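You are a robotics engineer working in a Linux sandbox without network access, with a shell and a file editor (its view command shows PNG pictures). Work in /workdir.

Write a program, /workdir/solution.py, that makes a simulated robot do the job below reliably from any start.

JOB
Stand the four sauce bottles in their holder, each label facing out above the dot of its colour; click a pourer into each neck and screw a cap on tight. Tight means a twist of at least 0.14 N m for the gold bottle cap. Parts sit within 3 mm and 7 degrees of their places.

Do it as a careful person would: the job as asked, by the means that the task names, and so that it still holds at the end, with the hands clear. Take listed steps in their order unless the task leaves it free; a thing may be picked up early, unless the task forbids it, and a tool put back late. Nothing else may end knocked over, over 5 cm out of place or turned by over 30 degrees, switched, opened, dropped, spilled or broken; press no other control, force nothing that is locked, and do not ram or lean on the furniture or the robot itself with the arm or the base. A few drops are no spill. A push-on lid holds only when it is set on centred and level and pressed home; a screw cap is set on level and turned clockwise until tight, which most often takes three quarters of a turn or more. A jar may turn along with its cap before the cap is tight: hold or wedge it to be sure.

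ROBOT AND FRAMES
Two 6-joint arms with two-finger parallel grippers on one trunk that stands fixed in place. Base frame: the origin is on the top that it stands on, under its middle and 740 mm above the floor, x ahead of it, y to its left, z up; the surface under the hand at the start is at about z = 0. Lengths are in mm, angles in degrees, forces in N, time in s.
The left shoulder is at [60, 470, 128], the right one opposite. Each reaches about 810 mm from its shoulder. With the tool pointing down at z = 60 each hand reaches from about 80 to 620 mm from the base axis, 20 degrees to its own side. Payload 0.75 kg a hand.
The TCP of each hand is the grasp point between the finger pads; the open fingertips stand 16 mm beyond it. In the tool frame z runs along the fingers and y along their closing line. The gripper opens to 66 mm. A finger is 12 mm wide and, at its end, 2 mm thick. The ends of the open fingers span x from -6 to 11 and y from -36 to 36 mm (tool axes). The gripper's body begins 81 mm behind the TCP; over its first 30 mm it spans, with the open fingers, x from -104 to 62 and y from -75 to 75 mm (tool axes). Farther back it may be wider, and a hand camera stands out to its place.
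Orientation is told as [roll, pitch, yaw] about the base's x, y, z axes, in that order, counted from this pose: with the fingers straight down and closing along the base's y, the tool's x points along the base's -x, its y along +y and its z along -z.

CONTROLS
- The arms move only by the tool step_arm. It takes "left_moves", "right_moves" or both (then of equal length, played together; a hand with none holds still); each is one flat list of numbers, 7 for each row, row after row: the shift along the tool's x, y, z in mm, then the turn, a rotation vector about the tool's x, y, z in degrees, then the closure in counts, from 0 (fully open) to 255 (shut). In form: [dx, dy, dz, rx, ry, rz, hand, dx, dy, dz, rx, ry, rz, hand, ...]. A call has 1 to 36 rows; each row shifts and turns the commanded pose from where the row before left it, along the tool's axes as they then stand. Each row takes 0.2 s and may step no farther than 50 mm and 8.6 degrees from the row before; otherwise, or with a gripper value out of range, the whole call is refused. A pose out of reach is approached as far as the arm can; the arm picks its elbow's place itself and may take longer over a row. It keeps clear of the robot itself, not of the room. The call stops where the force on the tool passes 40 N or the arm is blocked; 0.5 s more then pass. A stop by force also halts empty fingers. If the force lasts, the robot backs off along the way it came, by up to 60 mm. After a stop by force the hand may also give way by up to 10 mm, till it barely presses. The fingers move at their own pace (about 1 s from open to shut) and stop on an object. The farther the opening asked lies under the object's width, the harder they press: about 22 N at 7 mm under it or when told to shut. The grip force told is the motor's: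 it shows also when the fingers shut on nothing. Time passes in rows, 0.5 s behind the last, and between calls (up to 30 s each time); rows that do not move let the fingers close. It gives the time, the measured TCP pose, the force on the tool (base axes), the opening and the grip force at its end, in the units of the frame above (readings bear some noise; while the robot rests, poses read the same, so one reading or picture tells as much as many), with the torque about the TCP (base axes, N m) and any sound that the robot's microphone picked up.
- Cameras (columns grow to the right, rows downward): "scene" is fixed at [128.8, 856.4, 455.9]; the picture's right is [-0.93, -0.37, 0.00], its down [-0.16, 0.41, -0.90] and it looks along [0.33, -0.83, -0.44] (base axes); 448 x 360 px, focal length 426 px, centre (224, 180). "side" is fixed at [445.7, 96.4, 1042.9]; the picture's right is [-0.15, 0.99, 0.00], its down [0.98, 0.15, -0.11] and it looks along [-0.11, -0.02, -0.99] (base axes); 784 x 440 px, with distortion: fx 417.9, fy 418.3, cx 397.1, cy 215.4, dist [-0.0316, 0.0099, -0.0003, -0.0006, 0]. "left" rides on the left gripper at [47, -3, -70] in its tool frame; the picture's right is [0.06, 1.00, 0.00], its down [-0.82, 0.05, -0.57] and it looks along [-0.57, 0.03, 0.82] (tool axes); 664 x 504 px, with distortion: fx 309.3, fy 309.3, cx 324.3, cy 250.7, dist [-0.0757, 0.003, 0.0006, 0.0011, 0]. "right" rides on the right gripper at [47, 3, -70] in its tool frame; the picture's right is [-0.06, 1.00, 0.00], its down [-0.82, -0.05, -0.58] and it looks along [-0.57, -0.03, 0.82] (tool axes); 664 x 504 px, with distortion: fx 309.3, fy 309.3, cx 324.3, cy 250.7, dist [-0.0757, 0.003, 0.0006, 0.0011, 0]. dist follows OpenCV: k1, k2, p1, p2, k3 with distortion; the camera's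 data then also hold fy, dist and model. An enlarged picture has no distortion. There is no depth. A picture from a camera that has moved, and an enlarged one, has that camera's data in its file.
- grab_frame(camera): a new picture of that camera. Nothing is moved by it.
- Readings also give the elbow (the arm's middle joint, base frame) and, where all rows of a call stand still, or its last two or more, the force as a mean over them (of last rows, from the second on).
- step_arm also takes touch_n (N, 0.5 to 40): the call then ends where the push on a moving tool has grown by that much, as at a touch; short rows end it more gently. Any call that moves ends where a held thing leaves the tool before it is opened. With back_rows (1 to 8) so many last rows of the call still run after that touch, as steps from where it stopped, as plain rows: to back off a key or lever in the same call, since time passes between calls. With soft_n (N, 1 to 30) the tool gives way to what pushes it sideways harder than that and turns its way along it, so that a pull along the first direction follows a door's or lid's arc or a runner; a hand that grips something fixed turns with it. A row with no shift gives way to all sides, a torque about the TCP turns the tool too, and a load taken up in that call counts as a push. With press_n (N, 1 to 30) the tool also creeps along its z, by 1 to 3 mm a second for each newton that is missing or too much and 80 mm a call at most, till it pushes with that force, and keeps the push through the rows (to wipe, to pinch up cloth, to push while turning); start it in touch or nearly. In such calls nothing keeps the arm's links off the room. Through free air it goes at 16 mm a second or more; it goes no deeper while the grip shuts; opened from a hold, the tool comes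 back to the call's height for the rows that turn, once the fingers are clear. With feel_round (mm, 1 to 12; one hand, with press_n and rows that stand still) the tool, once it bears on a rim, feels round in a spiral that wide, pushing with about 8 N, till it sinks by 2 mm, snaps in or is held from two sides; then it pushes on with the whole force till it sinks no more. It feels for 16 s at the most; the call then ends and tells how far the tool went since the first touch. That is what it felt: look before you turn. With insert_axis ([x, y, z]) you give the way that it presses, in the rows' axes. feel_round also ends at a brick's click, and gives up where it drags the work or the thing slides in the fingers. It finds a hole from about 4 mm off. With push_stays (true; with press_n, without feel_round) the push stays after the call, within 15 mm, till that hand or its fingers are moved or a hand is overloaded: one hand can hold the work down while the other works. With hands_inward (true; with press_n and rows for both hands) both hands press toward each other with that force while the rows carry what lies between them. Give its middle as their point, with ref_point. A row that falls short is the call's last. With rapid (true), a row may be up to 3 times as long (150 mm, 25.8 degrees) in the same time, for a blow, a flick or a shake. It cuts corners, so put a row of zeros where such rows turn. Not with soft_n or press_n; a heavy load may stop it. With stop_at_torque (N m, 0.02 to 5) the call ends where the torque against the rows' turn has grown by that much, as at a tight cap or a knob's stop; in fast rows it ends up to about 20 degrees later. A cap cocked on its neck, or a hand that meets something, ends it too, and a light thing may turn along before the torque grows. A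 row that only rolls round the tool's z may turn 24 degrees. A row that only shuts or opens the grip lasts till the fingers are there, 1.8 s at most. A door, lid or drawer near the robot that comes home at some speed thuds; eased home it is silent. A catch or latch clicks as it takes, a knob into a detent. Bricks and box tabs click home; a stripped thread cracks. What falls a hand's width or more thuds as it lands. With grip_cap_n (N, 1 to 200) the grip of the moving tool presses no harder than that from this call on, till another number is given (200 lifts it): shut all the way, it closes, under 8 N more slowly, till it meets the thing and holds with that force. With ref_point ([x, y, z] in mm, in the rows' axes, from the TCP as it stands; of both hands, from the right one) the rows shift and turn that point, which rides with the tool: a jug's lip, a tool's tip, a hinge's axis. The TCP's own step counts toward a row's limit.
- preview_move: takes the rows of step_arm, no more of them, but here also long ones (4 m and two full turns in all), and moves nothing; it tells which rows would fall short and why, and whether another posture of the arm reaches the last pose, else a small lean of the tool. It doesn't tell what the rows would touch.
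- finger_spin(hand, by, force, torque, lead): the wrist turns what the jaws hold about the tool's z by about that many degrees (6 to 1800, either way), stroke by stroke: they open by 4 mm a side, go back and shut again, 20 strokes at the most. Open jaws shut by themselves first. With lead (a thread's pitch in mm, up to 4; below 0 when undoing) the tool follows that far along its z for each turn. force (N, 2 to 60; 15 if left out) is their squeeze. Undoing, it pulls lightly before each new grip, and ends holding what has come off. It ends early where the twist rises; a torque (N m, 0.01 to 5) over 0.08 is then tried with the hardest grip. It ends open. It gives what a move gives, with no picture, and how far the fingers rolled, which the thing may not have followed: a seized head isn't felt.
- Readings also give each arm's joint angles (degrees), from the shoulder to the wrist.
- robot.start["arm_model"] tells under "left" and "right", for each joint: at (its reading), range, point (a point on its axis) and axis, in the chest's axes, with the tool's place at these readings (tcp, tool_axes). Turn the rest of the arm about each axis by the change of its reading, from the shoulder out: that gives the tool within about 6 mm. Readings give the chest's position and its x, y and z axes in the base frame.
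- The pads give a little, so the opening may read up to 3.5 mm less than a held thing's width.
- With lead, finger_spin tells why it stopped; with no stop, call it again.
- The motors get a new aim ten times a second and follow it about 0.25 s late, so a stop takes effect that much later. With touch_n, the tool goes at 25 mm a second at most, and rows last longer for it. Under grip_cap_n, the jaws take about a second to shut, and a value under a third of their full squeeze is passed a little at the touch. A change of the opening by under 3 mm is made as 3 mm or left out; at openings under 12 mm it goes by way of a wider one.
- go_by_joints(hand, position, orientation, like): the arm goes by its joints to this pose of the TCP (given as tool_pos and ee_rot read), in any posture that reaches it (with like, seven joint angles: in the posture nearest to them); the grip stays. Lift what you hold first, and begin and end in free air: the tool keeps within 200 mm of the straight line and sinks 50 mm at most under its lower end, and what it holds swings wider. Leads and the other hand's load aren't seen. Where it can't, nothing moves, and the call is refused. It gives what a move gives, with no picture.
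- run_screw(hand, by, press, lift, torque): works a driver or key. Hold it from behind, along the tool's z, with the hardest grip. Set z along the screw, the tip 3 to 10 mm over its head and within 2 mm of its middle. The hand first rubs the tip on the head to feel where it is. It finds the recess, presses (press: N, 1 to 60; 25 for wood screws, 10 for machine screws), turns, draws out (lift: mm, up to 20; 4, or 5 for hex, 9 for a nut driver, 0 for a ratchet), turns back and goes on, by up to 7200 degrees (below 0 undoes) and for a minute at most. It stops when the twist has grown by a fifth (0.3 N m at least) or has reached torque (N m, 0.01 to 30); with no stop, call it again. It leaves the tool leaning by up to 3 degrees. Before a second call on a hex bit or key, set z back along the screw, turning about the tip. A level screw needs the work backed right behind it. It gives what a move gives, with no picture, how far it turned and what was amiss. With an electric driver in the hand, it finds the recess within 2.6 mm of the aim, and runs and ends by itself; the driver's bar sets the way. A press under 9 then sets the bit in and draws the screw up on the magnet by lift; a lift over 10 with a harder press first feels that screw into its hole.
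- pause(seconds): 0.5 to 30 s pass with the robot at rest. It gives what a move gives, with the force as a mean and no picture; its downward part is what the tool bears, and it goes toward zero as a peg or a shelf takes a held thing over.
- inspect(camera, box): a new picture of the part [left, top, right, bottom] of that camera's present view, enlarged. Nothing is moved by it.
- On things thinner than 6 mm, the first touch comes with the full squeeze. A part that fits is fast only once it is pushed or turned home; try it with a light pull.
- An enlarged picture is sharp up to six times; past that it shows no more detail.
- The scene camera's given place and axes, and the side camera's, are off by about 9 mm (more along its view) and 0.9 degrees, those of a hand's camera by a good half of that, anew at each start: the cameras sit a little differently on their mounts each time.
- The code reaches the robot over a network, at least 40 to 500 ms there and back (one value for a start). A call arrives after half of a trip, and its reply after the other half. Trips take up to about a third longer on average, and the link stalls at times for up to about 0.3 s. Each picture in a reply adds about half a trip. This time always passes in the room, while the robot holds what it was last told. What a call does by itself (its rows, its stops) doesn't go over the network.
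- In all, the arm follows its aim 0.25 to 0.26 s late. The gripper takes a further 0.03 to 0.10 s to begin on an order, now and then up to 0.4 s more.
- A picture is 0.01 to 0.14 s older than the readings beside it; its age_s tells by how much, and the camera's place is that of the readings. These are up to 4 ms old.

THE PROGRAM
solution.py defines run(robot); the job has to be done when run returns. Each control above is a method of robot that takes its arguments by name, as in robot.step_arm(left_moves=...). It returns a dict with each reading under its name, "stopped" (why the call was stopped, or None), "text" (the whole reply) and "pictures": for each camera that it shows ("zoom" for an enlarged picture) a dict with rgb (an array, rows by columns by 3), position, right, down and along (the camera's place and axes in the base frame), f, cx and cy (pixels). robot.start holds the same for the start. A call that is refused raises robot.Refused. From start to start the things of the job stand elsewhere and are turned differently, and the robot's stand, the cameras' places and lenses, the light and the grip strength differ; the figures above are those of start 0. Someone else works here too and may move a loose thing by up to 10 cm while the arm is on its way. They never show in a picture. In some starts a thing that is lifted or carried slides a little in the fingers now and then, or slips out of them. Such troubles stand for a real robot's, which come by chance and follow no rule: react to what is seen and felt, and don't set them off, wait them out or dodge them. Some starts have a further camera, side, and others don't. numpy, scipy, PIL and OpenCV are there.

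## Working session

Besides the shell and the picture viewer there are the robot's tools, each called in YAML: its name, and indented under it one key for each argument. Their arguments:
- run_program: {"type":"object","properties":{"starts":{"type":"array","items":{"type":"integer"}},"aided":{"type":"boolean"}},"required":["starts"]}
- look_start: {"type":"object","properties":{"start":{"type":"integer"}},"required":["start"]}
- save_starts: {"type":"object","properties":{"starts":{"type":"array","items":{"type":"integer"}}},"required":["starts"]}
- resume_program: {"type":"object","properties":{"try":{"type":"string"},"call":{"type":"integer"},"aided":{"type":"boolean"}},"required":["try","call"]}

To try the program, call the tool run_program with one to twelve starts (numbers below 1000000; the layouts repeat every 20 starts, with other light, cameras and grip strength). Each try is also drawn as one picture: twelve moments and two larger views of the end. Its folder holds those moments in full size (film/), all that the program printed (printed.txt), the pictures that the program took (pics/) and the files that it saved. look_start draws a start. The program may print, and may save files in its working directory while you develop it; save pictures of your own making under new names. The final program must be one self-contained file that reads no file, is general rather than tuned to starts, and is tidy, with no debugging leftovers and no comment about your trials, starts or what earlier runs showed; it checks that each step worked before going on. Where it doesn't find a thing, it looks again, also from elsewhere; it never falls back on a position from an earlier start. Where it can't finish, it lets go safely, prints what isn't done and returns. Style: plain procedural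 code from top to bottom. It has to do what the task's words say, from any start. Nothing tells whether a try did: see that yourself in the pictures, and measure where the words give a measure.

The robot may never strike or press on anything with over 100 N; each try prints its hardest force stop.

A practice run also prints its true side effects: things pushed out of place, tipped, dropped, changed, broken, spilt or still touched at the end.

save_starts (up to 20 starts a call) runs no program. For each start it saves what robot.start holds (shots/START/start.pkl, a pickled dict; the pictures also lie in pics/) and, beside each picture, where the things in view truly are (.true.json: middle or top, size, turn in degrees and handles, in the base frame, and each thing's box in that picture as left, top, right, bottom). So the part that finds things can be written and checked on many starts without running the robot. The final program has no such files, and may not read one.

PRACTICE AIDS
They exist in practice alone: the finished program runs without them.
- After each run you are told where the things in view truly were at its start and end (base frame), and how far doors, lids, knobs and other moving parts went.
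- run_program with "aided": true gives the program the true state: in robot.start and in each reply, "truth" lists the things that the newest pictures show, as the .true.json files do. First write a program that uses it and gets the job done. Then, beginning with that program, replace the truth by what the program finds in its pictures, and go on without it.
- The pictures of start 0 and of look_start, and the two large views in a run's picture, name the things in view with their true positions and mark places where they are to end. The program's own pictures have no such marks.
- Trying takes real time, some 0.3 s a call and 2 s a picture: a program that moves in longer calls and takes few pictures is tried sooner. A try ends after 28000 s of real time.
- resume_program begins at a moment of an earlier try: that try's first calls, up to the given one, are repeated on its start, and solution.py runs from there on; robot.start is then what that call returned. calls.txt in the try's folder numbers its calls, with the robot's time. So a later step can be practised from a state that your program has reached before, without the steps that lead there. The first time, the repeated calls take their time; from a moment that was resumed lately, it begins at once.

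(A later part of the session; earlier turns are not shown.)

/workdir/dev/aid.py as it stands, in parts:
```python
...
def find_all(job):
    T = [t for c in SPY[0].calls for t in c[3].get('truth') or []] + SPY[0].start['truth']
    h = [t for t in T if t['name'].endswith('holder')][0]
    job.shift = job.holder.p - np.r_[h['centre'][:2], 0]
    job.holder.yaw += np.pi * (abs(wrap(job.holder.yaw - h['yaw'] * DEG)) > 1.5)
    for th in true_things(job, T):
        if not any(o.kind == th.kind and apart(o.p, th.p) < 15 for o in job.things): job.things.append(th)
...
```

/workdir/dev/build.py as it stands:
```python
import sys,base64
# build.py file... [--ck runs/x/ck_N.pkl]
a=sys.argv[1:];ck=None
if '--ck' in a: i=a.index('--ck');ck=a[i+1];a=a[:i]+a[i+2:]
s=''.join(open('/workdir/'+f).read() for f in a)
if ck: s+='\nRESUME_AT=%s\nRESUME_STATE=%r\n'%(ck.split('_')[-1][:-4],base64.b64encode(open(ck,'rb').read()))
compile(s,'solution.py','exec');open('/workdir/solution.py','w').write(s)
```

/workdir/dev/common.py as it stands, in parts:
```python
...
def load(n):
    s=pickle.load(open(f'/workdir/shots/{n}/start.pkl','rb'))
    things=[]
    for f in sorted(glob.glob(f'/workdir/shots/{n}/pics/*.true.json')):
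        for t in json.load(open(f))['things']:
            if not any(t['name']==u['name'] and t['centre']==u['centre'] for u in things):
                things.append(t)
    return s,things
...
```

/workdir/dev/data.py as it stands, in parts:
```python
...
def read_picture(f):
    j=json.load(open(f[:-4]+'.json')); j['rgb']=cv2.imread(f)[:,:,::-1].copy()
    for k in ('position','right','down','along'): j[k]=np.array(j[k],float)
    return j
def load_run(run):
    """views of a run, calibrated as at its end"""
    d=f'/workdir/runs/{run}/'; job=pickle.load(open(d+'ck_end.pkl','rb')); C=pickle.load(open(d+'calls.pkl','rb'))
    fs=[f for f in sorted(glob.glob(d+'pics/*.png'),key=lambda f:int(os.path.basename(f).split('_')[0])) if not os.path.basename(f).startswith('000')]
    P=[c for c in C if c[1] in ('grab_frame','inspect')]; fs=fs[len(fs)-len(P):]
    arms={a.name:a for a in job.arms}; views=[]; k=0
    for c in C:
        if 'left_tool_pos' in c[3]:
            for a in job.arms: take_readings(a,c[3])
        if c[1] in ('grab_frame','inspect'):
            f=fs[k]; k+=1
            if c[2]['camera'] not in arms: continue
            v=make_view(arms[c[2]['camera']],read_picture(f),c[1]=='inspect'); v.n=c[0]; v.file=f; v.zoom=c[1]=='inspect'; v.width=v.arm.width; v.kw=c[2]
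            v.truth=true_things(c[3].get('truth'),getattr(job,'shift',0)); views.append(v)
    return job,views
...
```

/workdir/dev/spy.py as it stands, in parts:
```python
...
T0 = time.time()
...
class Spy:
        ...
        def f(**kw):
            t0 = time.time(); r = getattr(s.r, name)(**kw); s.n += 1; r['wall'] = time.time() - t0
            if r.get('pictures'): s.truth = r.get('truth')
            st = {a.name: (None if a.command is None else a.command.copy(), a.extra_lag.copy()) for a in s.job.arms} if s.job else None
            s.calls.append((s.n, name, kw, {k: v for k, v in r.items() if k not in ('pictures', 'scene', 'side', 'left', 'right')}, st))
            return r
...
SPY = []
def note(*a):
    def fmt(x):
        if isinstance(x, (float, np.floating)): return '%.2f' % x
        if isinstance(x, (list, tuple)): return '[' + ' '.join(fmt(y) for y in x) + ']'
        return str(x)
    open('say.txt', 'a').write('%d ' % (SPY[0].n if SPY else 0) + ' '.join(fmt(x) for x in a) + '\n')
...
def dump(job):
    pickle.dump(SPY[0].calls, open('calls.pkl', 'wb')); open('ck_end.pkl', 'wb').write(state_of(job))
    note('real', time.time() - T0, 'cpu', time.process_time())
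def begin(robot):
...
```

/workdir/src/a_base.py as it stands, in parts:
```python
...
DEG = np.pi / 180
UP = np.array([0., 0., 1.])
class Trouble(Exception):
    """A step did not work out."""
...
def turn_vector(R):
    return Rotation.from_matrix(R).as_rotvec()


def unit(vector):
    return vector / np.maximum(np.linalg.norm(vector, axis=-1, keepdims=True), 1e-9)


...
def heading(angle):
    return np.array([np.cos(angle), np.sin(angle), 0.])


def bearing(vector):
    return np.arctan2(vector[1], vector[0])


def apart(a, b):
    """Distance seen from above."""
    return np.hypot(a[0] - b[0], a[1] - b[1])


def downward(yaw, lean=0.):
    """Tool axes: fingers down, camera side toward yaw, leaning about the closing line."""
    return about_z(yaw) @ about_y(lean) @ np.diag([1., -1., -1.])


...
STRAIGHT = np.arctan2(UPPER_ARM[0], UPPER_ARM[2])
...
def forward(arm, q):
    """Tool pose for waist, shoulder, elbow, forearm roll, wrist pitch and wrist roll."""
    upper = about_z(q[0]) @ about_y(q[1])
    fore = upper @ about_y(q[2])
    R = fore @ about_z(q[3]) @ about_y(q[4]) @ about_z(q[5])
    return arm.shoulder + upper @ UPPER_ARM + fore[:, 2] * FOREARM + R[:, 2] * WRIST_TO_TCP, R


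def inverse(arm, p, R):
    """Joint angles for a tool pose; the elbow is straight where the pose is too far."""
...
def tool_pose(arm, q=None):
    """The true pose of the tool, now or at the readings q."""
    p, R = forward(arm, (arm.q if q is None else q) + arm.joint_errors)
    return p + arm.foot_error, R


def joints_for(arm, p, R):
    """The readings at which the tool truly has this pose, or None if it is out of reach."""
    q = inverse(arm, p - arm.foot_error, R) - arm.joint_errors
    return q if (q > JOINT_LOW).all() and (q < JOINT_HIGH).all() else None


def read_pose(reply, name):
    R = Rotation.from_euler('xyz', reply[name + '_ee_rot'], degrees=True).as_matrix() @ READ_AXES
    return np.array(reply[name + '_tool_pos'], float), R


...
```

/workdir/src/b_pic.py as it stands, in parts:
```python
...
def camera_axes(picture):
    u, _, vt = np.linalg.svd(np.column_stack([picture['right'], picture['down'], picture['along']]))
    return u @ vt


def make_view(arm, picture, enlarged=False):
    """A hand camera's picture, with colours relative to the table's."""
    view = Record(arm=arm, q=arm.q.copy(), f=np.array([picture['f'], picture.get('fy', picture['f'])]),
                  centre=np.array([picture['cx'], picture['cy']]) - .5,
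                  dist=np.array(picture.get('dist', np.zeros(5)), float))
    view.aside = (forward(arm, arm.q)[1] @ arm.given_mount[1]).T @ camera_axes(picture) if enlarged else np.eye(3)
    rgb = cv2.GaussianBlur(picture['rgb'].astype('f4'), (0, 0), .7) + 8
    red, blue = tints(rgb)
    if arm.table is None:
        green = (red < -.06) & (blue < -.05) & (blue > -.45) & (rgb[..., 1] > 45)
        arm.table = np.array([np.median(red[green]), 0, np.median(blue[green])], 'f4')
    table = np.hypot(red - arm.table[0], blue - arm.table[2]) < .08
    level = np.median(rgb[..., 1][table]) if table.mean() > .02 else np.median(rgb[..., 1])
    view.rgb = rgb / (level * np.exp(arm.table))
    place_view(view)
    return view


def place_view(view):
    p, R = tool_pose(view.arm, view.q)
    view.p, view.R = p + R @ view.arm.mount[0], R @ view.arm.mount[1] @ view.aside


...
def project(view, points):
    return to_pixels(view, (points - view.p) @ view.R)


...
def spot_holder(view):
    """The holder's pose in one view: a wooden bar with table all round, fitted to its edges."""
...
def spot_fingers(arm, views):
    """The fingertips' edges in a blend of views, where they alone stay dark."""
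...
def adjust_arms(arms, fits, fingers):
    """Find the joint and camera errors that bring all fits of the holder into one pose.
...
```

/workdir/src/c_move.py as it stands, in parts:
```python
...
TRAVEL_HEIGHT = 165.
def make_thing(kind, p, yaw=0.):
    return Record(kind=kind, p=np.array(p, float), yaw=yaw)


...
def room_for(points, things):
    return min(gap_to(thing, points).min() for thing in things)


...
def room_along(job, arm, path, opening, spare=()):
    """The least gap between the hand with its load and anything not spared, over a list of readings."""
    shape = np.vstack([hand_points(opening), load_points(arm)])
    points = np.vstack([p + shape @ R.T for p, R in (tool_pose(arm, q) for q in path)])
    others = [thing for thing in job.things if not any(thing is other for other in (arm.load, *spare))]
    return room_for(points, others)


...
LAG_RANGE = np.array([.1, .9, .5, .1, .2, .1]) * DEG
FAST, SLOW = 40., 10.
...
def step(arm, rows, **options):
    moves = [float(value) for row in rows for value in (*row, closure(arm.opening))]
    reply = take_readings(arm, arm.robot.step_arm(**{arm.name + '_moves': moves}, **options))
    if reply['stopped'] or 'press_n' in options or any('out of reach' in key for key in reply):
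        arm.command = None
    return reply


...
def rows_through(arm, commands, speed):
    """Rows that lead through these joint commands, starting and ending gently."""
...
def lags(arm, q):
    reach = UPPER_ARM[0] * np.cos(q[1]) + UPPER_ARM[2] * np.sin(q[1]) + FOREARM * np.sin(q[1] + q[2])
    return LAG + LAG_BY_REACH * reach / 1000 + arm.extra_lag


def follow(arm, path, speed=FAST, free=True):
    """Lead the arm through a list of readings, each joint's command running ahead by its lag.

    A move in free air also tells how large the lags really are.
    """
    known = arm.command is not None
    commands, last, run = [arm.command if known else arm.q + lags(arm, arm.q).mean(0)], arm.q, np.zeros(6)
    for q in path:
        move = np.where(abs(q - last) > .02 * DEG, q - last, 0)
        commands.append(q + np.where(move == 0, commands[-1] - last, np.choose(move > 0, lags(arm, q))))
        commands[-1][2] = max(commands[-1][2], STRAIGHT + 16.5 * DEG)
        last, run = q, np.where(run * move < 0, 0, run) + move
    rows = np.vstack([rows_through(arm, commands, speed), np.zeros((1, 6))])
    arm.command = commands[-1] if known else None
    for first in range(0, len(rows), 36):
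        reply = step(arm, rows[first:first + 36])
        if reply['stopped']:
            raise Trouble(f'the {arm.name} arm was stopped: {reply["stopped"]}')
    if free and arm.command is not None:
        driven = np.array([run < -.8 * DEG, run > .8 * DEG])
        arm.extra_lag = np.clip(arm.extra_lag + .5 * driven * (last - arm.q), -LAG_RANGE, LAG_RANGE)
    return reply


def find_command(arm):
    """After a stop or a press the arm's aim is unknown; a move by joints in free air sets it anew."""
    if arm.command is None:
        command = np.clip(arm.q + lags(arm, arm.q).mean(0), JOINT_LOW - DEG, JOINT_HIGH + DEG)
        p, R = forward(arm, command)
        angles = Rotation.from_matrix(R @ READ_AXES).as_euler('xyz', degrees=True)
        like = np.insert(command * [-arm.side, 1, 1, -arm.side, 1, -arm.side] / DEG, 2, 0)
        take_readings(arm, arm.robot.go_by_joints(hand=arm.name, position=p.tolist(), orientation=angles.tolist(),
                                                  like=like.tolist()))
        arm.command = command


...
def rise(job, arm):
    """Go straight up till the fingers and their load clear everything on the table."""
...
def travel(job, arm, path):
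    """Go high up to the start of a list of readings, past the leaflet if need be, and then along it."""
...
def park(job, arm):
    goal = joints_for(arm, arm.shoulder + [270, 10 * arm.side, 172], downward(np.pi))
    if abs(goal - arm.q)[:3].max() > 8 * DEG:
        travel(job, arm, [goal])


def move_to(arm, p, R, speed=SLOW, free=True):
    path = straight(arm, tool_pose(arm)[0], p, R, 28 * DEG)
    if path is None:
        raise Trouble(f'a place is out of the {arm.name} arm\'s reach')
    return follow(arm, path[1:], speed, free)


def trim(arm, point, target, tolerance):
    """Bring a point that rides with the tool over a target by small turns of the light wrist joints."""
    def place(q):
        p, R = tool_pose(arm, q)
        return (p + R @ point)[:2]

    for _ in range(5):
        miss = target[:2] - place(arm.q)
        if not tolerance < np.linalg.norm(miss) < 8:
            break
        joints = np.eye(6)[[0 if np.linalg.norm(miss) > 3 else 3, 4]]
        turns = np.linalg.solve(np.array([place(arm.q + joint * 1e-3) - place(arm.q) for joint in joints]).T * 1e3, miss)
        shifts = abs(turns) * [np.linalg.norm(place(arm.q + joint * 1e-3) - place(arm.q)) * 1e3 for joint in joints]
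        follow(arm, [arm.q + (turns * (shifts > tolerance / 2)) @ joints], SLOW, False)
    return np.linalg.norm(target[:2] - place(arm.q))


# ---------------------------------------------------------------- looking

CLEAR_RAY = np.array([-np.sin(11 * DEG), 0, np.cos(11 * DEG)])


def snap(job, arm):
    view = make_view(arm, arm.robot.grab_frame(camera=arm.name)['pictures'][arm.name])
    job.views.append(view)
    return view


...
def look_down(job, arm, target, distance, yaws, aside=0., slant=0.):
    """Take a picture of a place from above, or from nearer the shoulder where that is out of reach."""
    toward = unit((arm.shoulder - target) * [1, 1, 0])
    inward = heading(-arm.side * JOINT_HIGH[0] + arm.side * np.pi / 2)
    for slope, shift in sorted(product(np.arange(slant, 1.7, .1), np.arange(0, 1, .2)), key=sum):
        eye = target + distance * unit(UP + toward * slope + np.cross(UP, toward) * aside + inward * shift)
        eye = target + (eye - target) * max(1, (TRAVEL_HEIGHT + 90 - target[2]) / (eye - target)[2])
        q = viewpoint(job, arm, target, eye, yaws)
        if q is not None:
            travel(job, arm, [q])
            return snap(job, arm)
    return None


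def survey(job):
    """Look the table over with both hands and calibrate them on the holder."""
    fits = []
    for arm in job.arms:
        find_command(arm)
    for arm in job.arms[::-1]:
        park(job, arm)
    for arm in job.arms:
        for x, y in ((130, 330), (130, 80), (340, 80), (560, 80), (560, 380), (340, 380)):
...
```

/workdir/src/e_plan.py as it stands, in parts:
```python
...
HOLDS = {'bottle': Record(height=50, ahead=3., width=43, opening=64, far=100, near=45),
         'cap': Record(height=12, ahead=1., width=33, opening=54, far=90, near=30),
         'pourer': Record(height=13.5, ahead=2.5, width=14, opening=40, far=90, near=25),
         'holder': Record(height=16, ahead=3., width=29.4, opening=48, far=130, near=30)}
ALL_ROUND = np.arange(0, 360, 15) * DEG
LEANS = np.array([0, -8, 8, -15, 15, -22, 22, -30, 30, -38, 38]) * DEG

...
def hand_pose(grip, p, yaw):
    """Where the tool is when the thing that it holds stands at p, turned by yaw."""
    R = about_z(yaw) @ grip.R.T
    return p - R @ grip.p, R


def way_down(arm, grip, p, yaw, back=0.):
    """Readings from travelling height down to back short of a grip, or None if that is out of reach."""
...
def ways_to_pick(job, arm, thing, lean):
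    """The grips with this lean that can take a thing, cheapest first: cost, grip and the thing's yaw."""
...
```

```bash
cd /workdir && python3 - <<'EOF'
s=open('src/b_pic.py').read()
s=s.replace("def make_view(arm, picture, enlarged=False):","def make_view(arm, picture):")
s=s.replace("    view.aside = (forward(arm, arm.q)[1] @ arm.given_mount[1]).T @ camera_axes(picture) if enlarged else np.eye(3)\n","")
s=s.replace(" @ view.aside","")
open('src/b_pic.py','w').write(s)
s=open('dev/data.py').read()
s=s.replace("read_picture(f),c[1]=='inspect');","read_picture(f));")
open('dev/data.py','w').write(s)
s=open('src/c_move.py').read()
s=s.replace('''def snap(job, arm):
    view = make_view(arm, arm.robot.grab_frame(camera=arm.name)['pictures'][arm.name])
    job.views.append(view)
    return view
''','''def snap(arm):
    return make_view(arm, arm.robot.grab_frame(camera=arm.name)['pictures'][arm.name])


def snap_enlarged(arm, target, radius):
    """An enlarged picture of what lies within radius of a point."""
    given = arm.robot.start['pictures'][arm.name]
    whole = Record(arm=arm, q=arm.q, f=given['f'], centre=np.array([given['cx'], given['cy']]), dist=np.zeros(5))
    place_view(whole)
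    size = np.array(given['rgb'].shape[1::-1])
    half = size / size[1] * np.clip(1.2 * radius * whole.f / ((target - whole.p) @ whole.R[:, 2]), 42, size[1] / 2)
    middle = np.clip(project(whole, target), half, size - half)
    reply = arm.robot.inspect(camera=arm.name, box=[int(edge) for edge in np.r_[middle - half, middle + half]])
    return make_view(arm, reply['pictures']['zoom'])


def make_way(job, arm):
    """Park the other arm."""
    park(job, job.arms[arm is job.arms[0]])


def in_sight(job, eye, points, spare):
    """Whether nothing on the table stands between an eye and these points."""
    rays = (points + (eye - points) * np.linspace(0, 1, 50)[:, None, None] ** 2).reshape(-1, 3)
    return room_for(rays, [thing for thing in job.things if thing is not spare]) > 1


def look_sideways(job, target, radius, worth):
    """Take an enlarged picture of a place from the side, from wherever worth(eye) is greatest."""
    options = []
    for arm, yaw, distance in product(job.arms, ALL_ROUND, (150, 220, 320, 440)):
        eye = np.r_[(target + heading(yaw) * distance)[:2], TRAVEL_HEIGHT + 100]
        q = joints_for(arm, eye - downward(yaw) @ arm.mount[0], downward(yaw))
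        if q is not None and apart(eye, arm.shoulder) > 170:
            options.append((worth(eye), abs(q - arm.q)[[0, 1, 5]] @ [.06, .03, .02], arm, q))
    for value, _, arm, q in sorted(options, key=lambda option: option[1] - option[0]):
        if value > 0 and room_along(job, arm, [q], 66) > 25:
            make_way(job, arm)
            arm.opening = 66.
            travel(job, arm, [q])
            return snap_enlarged(arm, target, radius)
    return None
''')
s=s.replace('''            travel(job, arm, [q])
            return snap(job, arm)
''','''            make_way(job, arm)
            arm.opening = 66.
            travel(job, arm, [q])
            return snap(arm)
''')
s=s.replace("CLEAR_RAY = ","ALL_ROUND = np.arange(0, 360, 15) * DEG\nCLEAR_RAY = ")
a=s.index('def survey(job)')
s=s[:a]+'''def scan(job):
    """Pictures of the whole table, taken with both hands."""
    places = ((130, 330), (130, 80), (340, 80), (560, 80), (560, 380), (340, 380))
    views = [look_down(job, arm, np.array([x, y * arm.side, 0.]), 400, [np.pi], slant=.35 * (x > 500))
             for arm in job.arms for x, y in places]
    return [view for view in views if view]


def survey(job):
    """Look the table over and calibrate both arms on the holder; gives the pictures."""
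    for arm in job.arms:
        find_command(arm)
    views = scan(job)
    fits = [fit for fit in map(spot_holder, views) if fit]
    if not fits:
        raise Trouble('the holder was not found')
    rough = max(fits, key=lambda fit: fit.count)
    place, across = np.median([fit.p for fit in fits], 0) * [1, 1, 0], bearing(rough.R[:, 1])
    for arm in job.arms[::-1]:
        own = across + np.pi * (heading(across) @ (place - arm.shoulder) > 0)
        for distance, aside, slant, twist in ((270, -.45, 0, 0), (260, 0, .6, 0), (270, .45, 0, 0), (270, 0, 0, np.pi)):
            view = look_down(job, arm, place, distance, own + twist + np.array([0, .4, -.4, .8, -.8]), aside, slant)
            if view:
                views.append(view)
                fits.append(spot_holder(view))
    fits = [fit for fit in fits if fit]
    fingers = [spot_fingers(arm, [view for view in views if view.arm is arm]) for arm in job.arms]
    place, yaw, off = adjust_arms(job.arms, fits, fingers)
    for view in views:
        place_view(view)
    job.holder = make_thing('holder', place, yaw)
    job.things.append(job.holder)
    note('survey', place, yaw / DEG, off, [fit.view.arm.name[0] for fit in fits], [f and f.share for f in fingers])
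    return views
'''
open('src/c_move.py','w').write(s)
s=open('src/e_plan.py').read()
s=s.replace("ALL_ROUND = np.arange(0, 360, 15) * DEG\n","")
open('src/e_plan.py','w').write(s)
s=open('dev/aid.py').read()
s=s.replace("snap(job, arm)","snap(arm)")
open('dev/aid.py','w').write(s)
EOF
cat > dev/e10.py <<'EOF'

def run(robot):
    job = begin(robot); rng = np.random.default_rng(int(abs(robot.start['left_tool_pos'][0]) * 10))
    try:
        survey(job); find_all(job); note('shift', job.shift, len(job.things), time.time() - T0)
        for a in job.arms: note(a.name, a.joint_errors / DEG, a.foot_error, a.extra_lag / DEG)
        for b in [t for t in job.things if t.kind == 'bottle']:
            label = heading(b.yaw - np.pi / 2)
            for k in range(2):
                want = heading(b.yaw - np.pi / 2 + (rng.uniform(-1.1, 1.1) if k == 0 else rng.uniform(2, 4.3)))
                c = b.p + UP * 55
                look_sideways(job, c, 62, lambda eye: (2 + unit((eye - c) * [1, 1, 0]) @ want - abs(apart(eye, c) - 220) / 1000) * in_sight(job, eye, c[None], b))
        for kind in ('bottle', 'pourer', 'cap'):
            opts = [(w, t, a) for t in job.things if t.kind == kind for a in job.arms for w in ways_to_pick(job, a, t, 0)[:1]]
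            (cost, grip, yaw), thing, arm = opts[rng.integers(len(opts))]; hold = HOLDS[kind]
            at, R = hand_pose(grip, thing.p, yaw)
            make_way(job, arm); arm.opening = 66.
            travel(job, arm, way_down(arm, grip, thing.p, yaw, hold.far)); note(kind, arm.name, at, 'far', tool_pose(arm)[0] - at - UP * hold.far); snap(arm)
            move_to(arm, at + UP * hold.near, R, FAST / 2); note('near', tool_pose(arm)[0] - at - UP * hold.near); snap(arm)
            arm.opening = hold.opening
            move_to(arm, at, R); note('grip', tool_pose(arm)[0] - at, turn_vector(tool_pose(arm)[1] @ R.T) / DEG); n = SPY[0].n
            trim(arm, np.array([0, 0, 10.]), at, .6); note('trim', tool_pose(arm)[0] - at, turn_vector(tool_pose(arm)[1] @ R.T) / DEG, SPY[0].n - n, arm.extra_lag[:, 1:3].ravel() / DEG)
            rise(job, arm)
    except Exception:
        note(traceback.format_exc()); print(traceback.format_exc())
    dump(job)
EOF
python3 dev/build.py src/a_base.py src/b_pic.py src/c_move.py src/e_plan.py dev/spy.py dev/aid.py dev/e10.py
```

```text
(no output)
```

run_program:
  starts: [0,1]
  aided: true

```text
start 0: the program ran to its end; ended at 170 s after 91 calls; force stops 0; side effects: none; picture: runs/013_start0/film.png
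truly, at the start (base frame, mm): oak bottle holder middle [279.0, 167.0, 16.0], turned 5.0 degrees; chocolate sauce bottle middle [382.0, 40.0, 52.0], turned -35.0 degrees; raspberry sauce bottle middle [415.0, 331.0, 52.0], turned 150.0 degrees; lemon sauce bottle middle [423.0, -207.0, 52.0], turned -32.0 degrees; blueberry sauce bottle middle [668.0, 256.0, 52.0], turned -114.0 degrees; white pourer middle [203.0, 404.0, 12.0], turned -167.0 degrees; white pourer middle [549.0, 384.0, 12.0], turned 173.0 degrees; white pourer middle [486.0, 223.0, 12.0], turned 14.0 degrees; white pourer middle [332.0, 301.0, 12.0], turned -139.0 degrees; gold bottle cap middle [474.0, 54.0, 16.0], turned 38.0 degrees; gold bottle cap middle [381.0, -50.0, 16.0], turned 118.0 degrees; gold bottle cap middle [279.0, -246.0, 16.0], turned -43.0 degrees; gold bottle cap middle [311.0, -62.0, 16.0], turned -65.0 degrees; bottling leaflet middle [650.0, -5.0, 133.0], turned -93.0 degrees
truly, at the end (base frame, mm): oak bottle holder middle [279.0, 167.0, 16.0], turned 5.0 degrees; chocolate sauce bottle middle [382.0, 40.0, 52.0], turned -35.0 degrees; raspberry sauce bottle middle [415.0, 331.0, 52.0], turned 150.0 degrees; lemon sauce bottle middle [423.0, -207.0, 52.0], turned -32.0 degrees; blueberry sauce bottle middle [668.0, 256.0, 52.0], turned -114.0 degrees; white pourer middle [203.0, 404.0, 12.0], turned -167.0 degrees; white pourer middle [549.0, 384.0, 12.0], turned 173.0 degrees; white pourer middle [486.0, 223.0, 12.0], turned 14.0 degrees; white pourer middle [332.0, 301.0, 12.0], turned -139.0 degrees; gold bottle cap middle [474.0, 54.0, 16.0], turned 38.0 degrees; gold bottle cap middle [381.0, -50.0, 16.0], turned 118.0 degrees; gold bottle cap middle [279.0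, -246.0, 16.0], turned -43.0 degrees; gold bottle cap middle [311.0, -62.0, 16.0], turned -65.0 degrees; bottling leaflet middle [650.0, -5.0, 133.0], turned -93.0 degrees

start 1: the program ran to its end; ended at 185 s after 98 calls; force stops 0; side effects: none; picture: runs/013_start1/film.png
truly, at the start (base frame, mm): oak bottle holder middle [424.0, 87.0, 16.0], turned 119.0 degrees; chocolate sauce bottle middle [202.0, 48.0, 52.0], turned -87.0 degrees; raspberry sauce bottle middle [300.0, 453.0, 52.0], turned 93.0 degrees; lemon sauce bottle middle [390.0, -310.0, 52.0], turned 21.0 degrees; blueberry sauce bottle middle [419.0, 349.0, 52.0], turned 111.0 degrees; white pourer middle [285.0, 70.0, 12.0], turned -4.0 degrees; white pourer middle [199.0, 103.0, 12.0], turned -73.0 degrees; white pourer middle [176.0, 161.0, 12.0], turned -136.0 degrees; white pourer middle [271.0, 391.0, 12.0], turned -173.0 degrees; gold bottle cap middle [191.0, -130.0, 16.0], turned -29.0 degrees; gold bottle cap middle [337.0, -133.0, 16.0], turned 164.0 degrees; gold bottle cap middle [430.0, -167.0, 16.0], turned 126.0 degrees; gold bottle cap middle [186.0, -234.0, 16.0], turned -17.0 degrees; bottling leaflet middle [645.0, 122.0, 133.0], turned -90.0 degrees
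truly, at the end (base frame, mm): oak bottle holder middle [424.0, 87.0, 16.0], turned 119.0 degrees; chocolate sauce bottle middle [202.0, 48.0, 52.0], turned -87.0 degrees; raspberry sauce bottle middle [300.0, 453.0, 52.0], turned 93.0 degrees; lemon sauce bottle middle [390.0, -310.0, 52.0], turned 21.0 degrees; blueberry sauce bottle middle [419.0, 349.0, 52.0], turned 111.0 degrees; white pourer middle [285.0, 70.0, 12.0], turned -4.0 degrees; white pourer middle [199.0, 103.0, 12.0], turned -73.0 degrees; white pourer middle [176.0, 161.0, 12.0], turned -136.0 degrees; white pourer middle [271.0, 391.0, 12.0], turned -173.0 degrees; gold bottle cap middle [191.0, -130.0, 16.0], turned -29.0 degrees; gold bottle cap middle [337.0, -133.0, 16.0], turned 164.0 degrees; gold bottle cap middle [430.0, -167.0, 16.0], turned 126.0 degrees; gold bottle cap middle [186.0, -234.0, 16.0], turned -17.0 degrees; bottling leaflet middle [645.0, 122.0, 133.0], turned -90.0 degrees
```

```bash
cd /workdir; cut -c1-250 runs/013_*/say.txt
```

```text
45 survey [276.85 169.25   0.  ] 5.50 [0.2  0.25 0.25 0.13 0.16 0.1  0.11 0.12 0.2  0.27 0.28 0.25 0.18] [l l l l r r r r r l l l l] [1.00 1.00]
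45 shift [-2.15  2.25  0.  ] 15 75.59
45 left [ 0.32  0.21 -0.43  0.65  2.41  0.52] [ 0.3  -1.04  0.64] [[-0.1   0.04 -0.5   0.07 -0.05 -0.07]
 [-0.04  0.33 -0.16  0.1   0.2   0.1 ]]
45 right [ 0.23  0.3  -0.59 -0.33  0.56 -0.29] [-0.26  0.96 -1.79] [[-0.07 -0.    0.45  0.04  0.12 -0.02]
 [ 0.06 -0.45 -0.5   0.05  0.2   0.1 ]]
64 bottle left [382.31  40.53  66.  ] far [-0.55  0.17  1.15]
66 near [-1.58  0.77 -5.97]
68 grip [0.92 0.16 4.01] [-0.24  0.01 -0.05]
70 trim [ 0.41 -0.36 -0.11] [-0.49  0.18 -0.07] 2 [-0.28  0.14 -0.11 -0.1 ]
72 pourer left [203.01 405.    29.5 ] far [1.33 1.9  3.84]
74 near [-0.41  3.01  0.09]
76 grip [-0.47  1.97  0.16] [ 0.37  0.28 -0.03]
79 trim [ 0.04  0.34 -1.39] [ 0.04  0.12 -0.05] 3 [-0.28  0.14  0.29  0.1 ]
81 cap left [472.72  55.75  28.  ] far [-3.42 -0.39 -1.  ]
83 near [ 1.07 -1.08 -4.47]
85 grip [-1.03  0.48 -0.27] [0.22 0.14 0.14]
90 trim [-0.43  0.68  2.1 ] [ 0.07 -0.12  0.14] 5 [-0.27 -0.5   0.66 -0.01]
91 real 142.04 cpu 19.56
46 survey [431.66  86.96   0.  ] 119.13 [0.44 0.33 0.31 0.34 0.27 0.38 0.55 0.21 0.17 0.23 0.15 0.16 0.21 0.15] [l l l l r r r r r r l l l l] [0.98 0.98]
46 shift [ 7.66 -0.04  0.  ] 15 76.17
46 left [ 0.16  0.13 -0.39 -0.2  -1.75  3.07] [-0.09 -0.73 -0.38] [[-0.05  0.02  0.42  0.1  -0.15  0.03]
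 [ 0.05 -0.26  0.15  0.02 -0.14  0.1 ]]
46 right [-0.14 -0.32 -0.21  0.16 -1.48  1.28] [ 0.04  0.76 -3.93] [[-0.1  -0.17 -0.02  0.05  0.05 -0.1 ]
 [ 0.04 -0.04  0.06  0.1  -0.05 -0.1 ]]
67 bottle right [ 400.46 -308.96   66.  ] far [-0.32  0.5  -2.31]
69 near [ 1.34 -2.37 -0.35]
71 grip [ 0.99 -0.99 -0.41] [-0.19  0.03  0.11]
73 trim [-0.3   0.13 -2.51] [-0.05 -0.02 -0.1 ] 2 [-0.02 -0.29 -0.27  0.16]
76 pourer left [185.43 159.2   29.5 ] far [-1.4   0.57  0.11]
78 near [-0.59  1.28  0.15]
80 grip [-0.57  0.5  -0.43] [-0.11 -0.09  0.01]
85 trim [-0.49  0.79 -1.74] [ 0.04 -0.22 -0.2 ] 5 [ 0.21  0.08  0.15 -0.11]
88 cap right [ 438.53 -166.54   28.  ] far [ 0.1  -0.98  1.13]
90 near [ 0.64 -0.8   0.99]
92 grip [ 0.82 -1.03 -0.26] [-0.13 -0.17  0.02]
97 trim [-0.36 -0.3  -3.49] [-0.28  0.09 -0.08] 5 [-0.08 -0.12 -0.03 -0.05]
98 real 148.43 cpu 18.53
```

```bash
cd /workdir && cat > dev/f3.py <<'EOF'
import pickle,sys,numpy as np
exec(open('/workdir/src/a_base.py').read())
np.set_printoptions(precision=2,suppress=True,linewidth=200,floatmode='fixed',sign=' ')
arms={n:Record(name=n,shoulder=np.array([60.,470.*s,128.])) for n,s in (('left',1),('right',-1))}
C=pickle.load(open(f'runs/{sys.argv[1]}/calls.pkl','rb')); last={}; lc={}
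for n,name,kw,r,st in C:
    if 'left_tool_pos' not in r: continue
    for an,a in arms.items():
        q=inverse(a,*read_pose(r,an)); c=st[an][0] if st else None
        if int(sys.argv[2])<=n<=int(sys.argv[3]) and an+'_moves' in kw and c is not None and lc.get(an) is not None:
            print(n,an[0],len(kw[an+'_moves'])//7,'dc',(c-lc[an])[:5]/DEG,'dq',(q-last[an])[:5]/DEG,'lag',(c-q)[:5]/DEG,'F',np.array(r[an+'_force']))
        last[an]=q; lc[an]=c
EOF
python3 dev/f3.py 013_start0 63 91; python3 dev/f3.py 013_start1 66 98
```

```text
64 l 14 dc [-46.48  -1.29   2.38   0.11  -3.37] dq [-46.00   1.23   1.15   0.09  -2.52] lag [-0.13 -2.93  0.39 -0.05 -0.55] F [ 16.70 -21.70   6.10]
66 l 6 dc [  0.03   1.33  12.50   0.01 -11.47] dq [ -0.09  -0.97  13.65   0.11 -12.33] lag [-0.01 -0.63 -0.76 -0.14  0.32] F [ 5.80 -6.40  4.40]
68 l 7 dc [ 0.35  1.28  5.83 -0.08 -7.29] dq [ 0.26  1.00  4.93 -0.24 -6.53] lag [ 0.08 -0.36  0.14  0.02 -0.44] F [ 1.40 -1.90  5.20]
69 l 3 dc [ 0.00  0.00  0.00 -0.37  0.90] dq [ 0.04  0.14  0.50 -0.36  0.40] lag [ 0.03 -0.50 -0.36  0.01  0.06] F [-10.90  13.00  -1.40]
70 l 3 dc [ 0.00  0.00  0.00  0.00 -1.23] dq [-0.01 -0.02  0.08  0.06 -1.20] lag [ 0.05 -0.48 -0.44 -0.05  0.02] F [-1.90  2.30  3.00]
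71 l 9 dc [ -0.00   0.90 -23.98  -0.00  23.24] dq [ -0.03   0.85 -23.82   0.04  23.19] lag [ 0.07 -0.43 -0.60 -0.10  0.07] F [-14.60  17.00  -7.80]
72 l 16 dc [ 28.93 -77.34 108.03   0.71 -29.75] dq [ 29.40 -78.36 106.92   0.58 -28.78] lag [-0.40  0.59  0.50  0.04 -0.89] F [-1.40  0.80  5.60]
74 l 6 dc [ -0.37   7.71   9.64  -0.34 -17.01] dq [  0.46   7.53  10.12  -0.29 -17.33] lag [-1.23  0.77  0.02 -0.01 -0.58] F [-0.90  2.10  5.60]
76 l 5 dc [ 0.00  4.88  2.82  0.34 -7.61] dq [-0.77  5.08  2.66  0.41 -7.38] lag [-0.46  0.57  0.17 -0.08 -0.81] F [ 0.10  1.50  6.40]
77 l 3 dc [ 0.00  0.00  0.00 -0.64  0.09] dq [-0.19  0.35  0.07 -0.66 -0.38] lag [-0.26  0.22  0.10 -0.06 -0.35] F [-0.30  2.50  6.10]
78 l 3 dc [ 0.00  0.00  0.00  0.52 -0.32] dq [-0.04  0.01 -0.01  0.39 -0.13] lag [-0.23  0.21  0.11  0.08 -0.54] F [-0.20 -0.70  4.80]
79 l 3 dc [ 0.00  0.00  0.00  0.00  0.01] dq [ 0.06  0.00  0.08 -0.04 -0.28] lag [-0.28  0.21  0.03  0.11 -0.24] F [-0.90 -0.70  6.40]
80 l 11 dc [ -0.00 -16.48 -23.67   0.00  38.50] dq [ -0.19 -15.04 -23.03   0.17  37.86] lag [-0.09 -1.24 -0.62 -0.06  0.39] F [ 1.80 -0.40 -6.30]
81 l 16 dc [ -20.98   90.80 -101.61   -0.16    6.92] dq [-21.07  88.84 -99.84  -0.30   6.27] lag [-0.00  0.71 -2.38  0.08  1.04] F [-4.80  4.50  1.80]
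83 l 7 dc [ 0.24  5.02  1.85  0.27 -3.78] dq [ 0.15  5.54  1.41  0.33 -3.52] lag [ 0.08  0.19 -1.95  0.03  0.78] F [-9.70  8.70  0.60]
85 l 6 dc [-0.00 -1.59  3.59 -0.34 -2.61] dq [ 0.01  1.66  1.70 -0.12 -1.74] lag [ 0.08 -3.06 -0.06 -0.19 -0.10] F [ 20.30 -21.80  -0.20]
86 l 3 dc [ 0.00  0.00  0.00  0.50 -0.24] dq [ 0.01 -0.14  0.03  0.05 -0.08] lag [ 0.07 -2.92 -0.08  0.26 -0.26] F [-3.40  3.60 -5.20]
87 l 3 dc [ 0.00  0.00  0.00  0.00  0.05] dq [ 0.01 -0.09  0.21 -0.00 -0.12] lag [ 0.06 -2.83 -0.29  0.26 -0.09] F [ 19.40 -19.90  -0.10]
88 l 3 dc [ 0.00  0.00  0.00  0.00 -0.18] dq [ 0.02  0.03 -0.15  0.10  0.15] lag [ 0.04 -2.86 -0.14  0.17 -0.42] F [ 6.90 -6.90 -3.10]
89 l 3 dc [ 0.00  0.00  0.00 -0.45  0.15] dq [-0.04 -0.09  0.11  0.03 -0.11] lag [ 0.08 -2.77 -0.25 -0.31 -0.16] F [ 19.30 -19.60  -0.50]
90 l 3 dc [ 0.00  0.00  0.00  0.00 -0.07] dq [ 0.03 -0.08  0.08 -0.10 -0.03] lag [ 0.05 -2.69 -0.33 -0.21 -0.20] F [ 1.70 -2.60 -4.90]
91 l 12 dc [  0.00 -13.25  -3.19  -0.00   4.71] dq [ -0.07 -12.54  -4.53  -0.15   5.60] lag [ 0.12 -3.39  1.01 -0.06 -1.09] F [ 4.40 -4.40 -2.50]
66 l 7 dc [ 34.62  10.02 -28.58   0.03  19.53] dq [ 34.19   8.85 -27.66   0.23  18.91] lag [ 0.22  0.18 -0.75 -0.18  0.33] F [-7.90 -0.40 -8.50]
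67 r 9 dc [ 27.93  20.93   5.58   0.45 -24.10] dq [ 27.55  20.08   4.89   0.29 -23.64] lag [ 0.17 -0.31 -0.02  0.22 -0.07] F [ 1.70  0.10  4.50]
69 r 5 dc [ -0.44   2.58   7.30  -0.45 -10.03] dq [-0.49  2.64  7.07 -0.02 -9.81] lag [ 0.22 -0.36  0.21 -0.20 -0.30] F [ 0.80  1.30  5.30]
71 r 7 dc [ 0.42  3.40  4.72  0.00 -8.21] dq [ 0.32  3.48  4.64 -0.23 -8.21] lag [ 0.31 -0.44  0.29  0.03 -0.29] F [ 1.50  0.50  4.40]
72 r 3 dc [ 0.00  0.00  0.00  0.68  0.74] dq [ 0.18  0.01  0.43  0.38 -0.06] lag [ 0.13 -0.46 -0.14  0.33  0.50] F [ 3.10  0.40  2.60]
73 r 3 dc [ 0.00  0.00  0.00 -0.82 -1.30] dq [-0.00  0.01 -0.00 -0.26 -0.49] lag [ 0.13 -0.46 -0.14 -0.23 -0.31] F [-2.40 -0.90  3.70]
74 r 9 dc [ -0.00  -8.38 -15.47   0.01  22.06] dq [  0.01  -6.63 -14.83  -0.18  21.37] lag [ 0.12 -2.21 -0.79 -0.04  0.39] F [ 0.10  0.10 -5.60]
75 r 8 dc [-27.91 -18.55  -2.03   0.58  21.08] dq [-27.63 -19.25  -1.98   0.49  21.01] lag [-0.16 -1.52 -0.84  0.05  0.46] F [ 1.90  1.20 -6.90]
76 l 14 dc [-70.62  14.46  20.48  -0.17 -34.63] dq [-70.61  14.58  19.87  -0.04 -33.70] lag [ 0.06 -0.06  0.25 -0.22 -0.77] F [ 0.20 -1.60  4.70]
78 l 6 dc [  0.38   5.78   6.73   0.00 -12.58] dq [  0.31   5.54   7.02  -0.27 -12.92] lag [ 0.12  0.17 -0.03  0.05 -0.43] F [-0.40 -0.60  5.70]
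80 l 5 dc [-0.27  3.02  1.77  0.38 -4.80] dq [-0.18  2.99  1.94  0.27 -5.15] lag [ 0.03  0.20 -0.21  0.16 -0.07] F [ 2.30 -1.20  4.50]
81 l 3 dc [ 0.00  0.00  0.00  0.17 -0.33] dq [ 0.03  0.06 -0.01  0.12 -0.01] lag [-0.00  0.14 -0.19  0.21 -0.39] F [ 0.30 -0.20  3.20]
82 l 3 dc [ 0.00  0.00  0.00  0.00 -0.01] dq [-0.03  0.01  0.04  0.11 -0.00] lag [ 0.03  0.13 -0.23  0.10 -0.40] F [-0.70  2.40  5.10]
83 l 3 dc [ 0.00  0.00  0.00 -0.38 -0.08] dq [-0.06  0.09  0.02 -0.01 -0.11] lag [ 0.09  0.05 -0.26 -0.27 -0.37] F [-0.50  3.00  4.20]
84 l 3 dc [ 0.00  0.00  0.00  0.00 -0.09] dq [-0.02  0.01  0.02  0.00 -0.02] lag [ 0.11  0.04 -0.27 -0.28 -0.44] F [ 0.00  1.90  3.70]
85 l 3 dc [ 0.00  0.00  0.00  0.00 -0.03] dq [ 0.00  0.01  0.01  0.00 -0.02] lag [ 0.11  0.03 -0.28 -0.28 -0.45] F [-1.10  2.30  3.90]
86 l 11 dc [  0.00 -13.67 -17.70  -0.06  30.06] dq [ -0.07 -12.07 -17.22  -0.27  29.65] lag [ 0.18 -1.57 -0.76 -0.06 -0.05] F [-1.00 -0.80 -6.70]
87 l 12 dc [ 70.51 -10.95 -11.40  -0.01  22.49] dq [ 70.53 -11.25 -11.80  -0.02  22.53] lag [ 0.16 -1.27 -0.35 -0.06 -0.09] F [ 0.30 -1.30 -6.50]
88 r 14 dc [ 41.35  43.12 -18.24  -0.45 -23.28] dq [ 41.15  42.38 -18.69  -0.40 -22.83] lag [ 0.21 -0.28 -0.00  0.06 -0.15] F [ 2.40  1.30  5.10]
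90 r 6 dc [-0.39  3.14  6.70  0.45 -9.76] dq [-0.18  3.07  6.74  0.40 -9.86] lag [ 0.00 -0.21 -0.04  0.11 -0.06] F [ 1.00  1.30  5.00]
92 r 6 dc [ 0.39  2.27  2.31 -0.45 -4.48] dq [ 0.12  2.36  2.32 -0.42 -4.53] lag [ 0.27 -0.30 -0.04  0.08 -0.02] F [ 1.70  0.60  4.30]
93 r 3 dc [ 0.00  0.00  0.00  0.62  0.00] dq [ 0.12  0.11  0.11  0.48 -0.07] lag [ 0.16 -0.41 -0.15  0.22  0.05] F [ 0.70 -0.60  3.20]
94 r 3 dc [ 0.00  0.00  0.00 -0.74 -0.28] dq [ 0.02  0.00  0.02 -0.44  0.03] lag [ 0.13 -0.41 -0.17 -0.08 -0.26] F [-3.80 -2.80  3.00]
95 r 3 dc [ 0.00  0.00  0.00  0.00 -0.03] dq [-0.01  0.20 -0.04  0.01 -0.06] lag [ 0.15 -0.61 -0.13 -0.09 -0.23] F [-6.50 -6.30  1.00]
96 r 3 dc [ 0.00  0.00  0.00  0.00 -0.04] dq [ 0.01  0.02 -0.01  0.00 -0.01] lag [ 0.14 -0.63 -0.12 -0.09 -0.26] F [-7.20 -5.60  1.70]
97 r 3 dc [ 0.00  0.00  0.00  0.00  0.01] dq [ 0.00  0.03 -0.04  0.00  0.01] lag [ 0.14 -0.66 -0.08 -0.09 -0.26] F [-6.60 -5.00  1.30]
98 r 11 dc [  0.00  -5.89 -21.02   0.01  27.10] dq [  0.12  -5.71 -20.30  -0.21  26.44] lag [ 0.02 -0.84 -0.80  0.14  0.40] F [-10.80  -8.60  -6.50]
```

```bash
cd /workdir && python3 - <<'EOF'
s=open('src/c_move.py').read()
a=s.index('def follow('); b=s.index('def find_command')
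s=s[:a]+'''def play(arm, commands, speed):
    """Send a list of joint commands that begins with the present one."""
    rows = np.vstack([rows_through(arm, commands, speed), np.zeros((1 + (speed < FAST), 6))])
    arm.command = None if arm.command is None else commands[-1]
    for first in range(0, len(rows), 36):
        reply = step(arm, rows[first:first + 36])
        if reply['stopped']:
            raise Trouble(f'the {arm.name} arm was stopped: {reply["stopped"]}')


def present_command(arm):
    return arm.q + lags(arm, arm.q).mean(0) if arm.command is None else arm.command


def follow(arm, path, speed=FAST, free=True):
    """Lead the arm through a list of readings, each joint's command running ahead by its lag.

    A move in free air also tells how large the lags really are.
    """
    commands, last, run = [present_command(arm)], arm.q, np.zeros(6)
    for q in path:
        move = np.where(abs(q - last) > .02 * DEG, q - last, 0)
        commands.append(q + np.where(move == 0, commands[-1] - last, np.choose(move > 0, lags(arm, q))))
        commands[-1][2] = max(commands[-1][2], STRAIGHT + 16.5 * DEG)
        last, run = q, np.where(run * move < 0, 0, run) + move
    play(arm, commands, speed)
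    if free and speed < FAST and arm.command is not None and last[2] > 42 * DEG:
        driven = np.array([run < -DEG, run > DEG])
        arm.extra_lag = np.clip(arm.extra_lag + .5 * driven * (last - arm.q), -LAG_RANGE, LAG_RANGE)


'''+s[b:]
s=s.replace("command = np.clip(arm.q + lags(arm, arm.q).mean(0), JOINT","command = np.clip(present_command(arm), JOINT")
s=s.replace("    return follow(arm, path[1:], speed, free)","    follow(arm, path[1:], speed, free)")
a=s.index('def trim('); b=s.index('# ---------------------------------------------------------------- looking')
s=s[:a]+'''def trim(arm, point, target, sideways, upward):
    """Bring a point that rides with the tool to a target, within these tolerances.

    The shoulder sticks too much for small turns, so the lighter joints make them.
    """
    def place(q):
        p, R = tool_pose(arm, q)
        return p + R @ point

    for _ in range(5):
        miss = target - place(arm.q)
        if np.hypot(*miss[:2]) < sideways and abs(miss[2]) < upward or np.linalg.norm(miss) > 14:
            break
        slopes = np.array([place(arm.q + change) - place(arm.q) for change in np.eye(6) * 1e-3]).T * 1e3
        used = [0 if abs(miss @ unit(slopes[:, 0])) > 2.5 else 3, 4] + [2] * int(abs(miss[2]) > upward)
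        turns, command = np.zeros(6), present_command(arm)
        turns[used] = np.linalg.solve(slopes[:len(used), used], miss[:len(used)])
        way = np.sign(turns) * (abs(turns) * np.linalg.norm(slopes, axis=0) > .6 * sideways)
        lead = way * (arm.q + np.choose(way > 0, lags(arm, arm.q)) - command)
        play(arm, [command, command + way * (abs(turns) + np.clip(lead, 0, DEG))], SLOW)
    return target - place(arm.q)


'''+s[b:]
open('src/c_move.py','w').write(s)
s=open('dev/e10.py').read()
s=s.replace("trim(arm, np.array([0, 0, 10.]), at, .6)","trim(arm, np.array([0, 0, 10.]), at - 10 * UP, .8, 1.5)")
open('dev/e10.py','w').write(s)
EOF
python3 dev/build.py src/a_base.py src/b_pic.py src/c_move.py src/e_plan.py dev/spy.py dev/aid.py dev/e10.py
```

```text
(no output)
```

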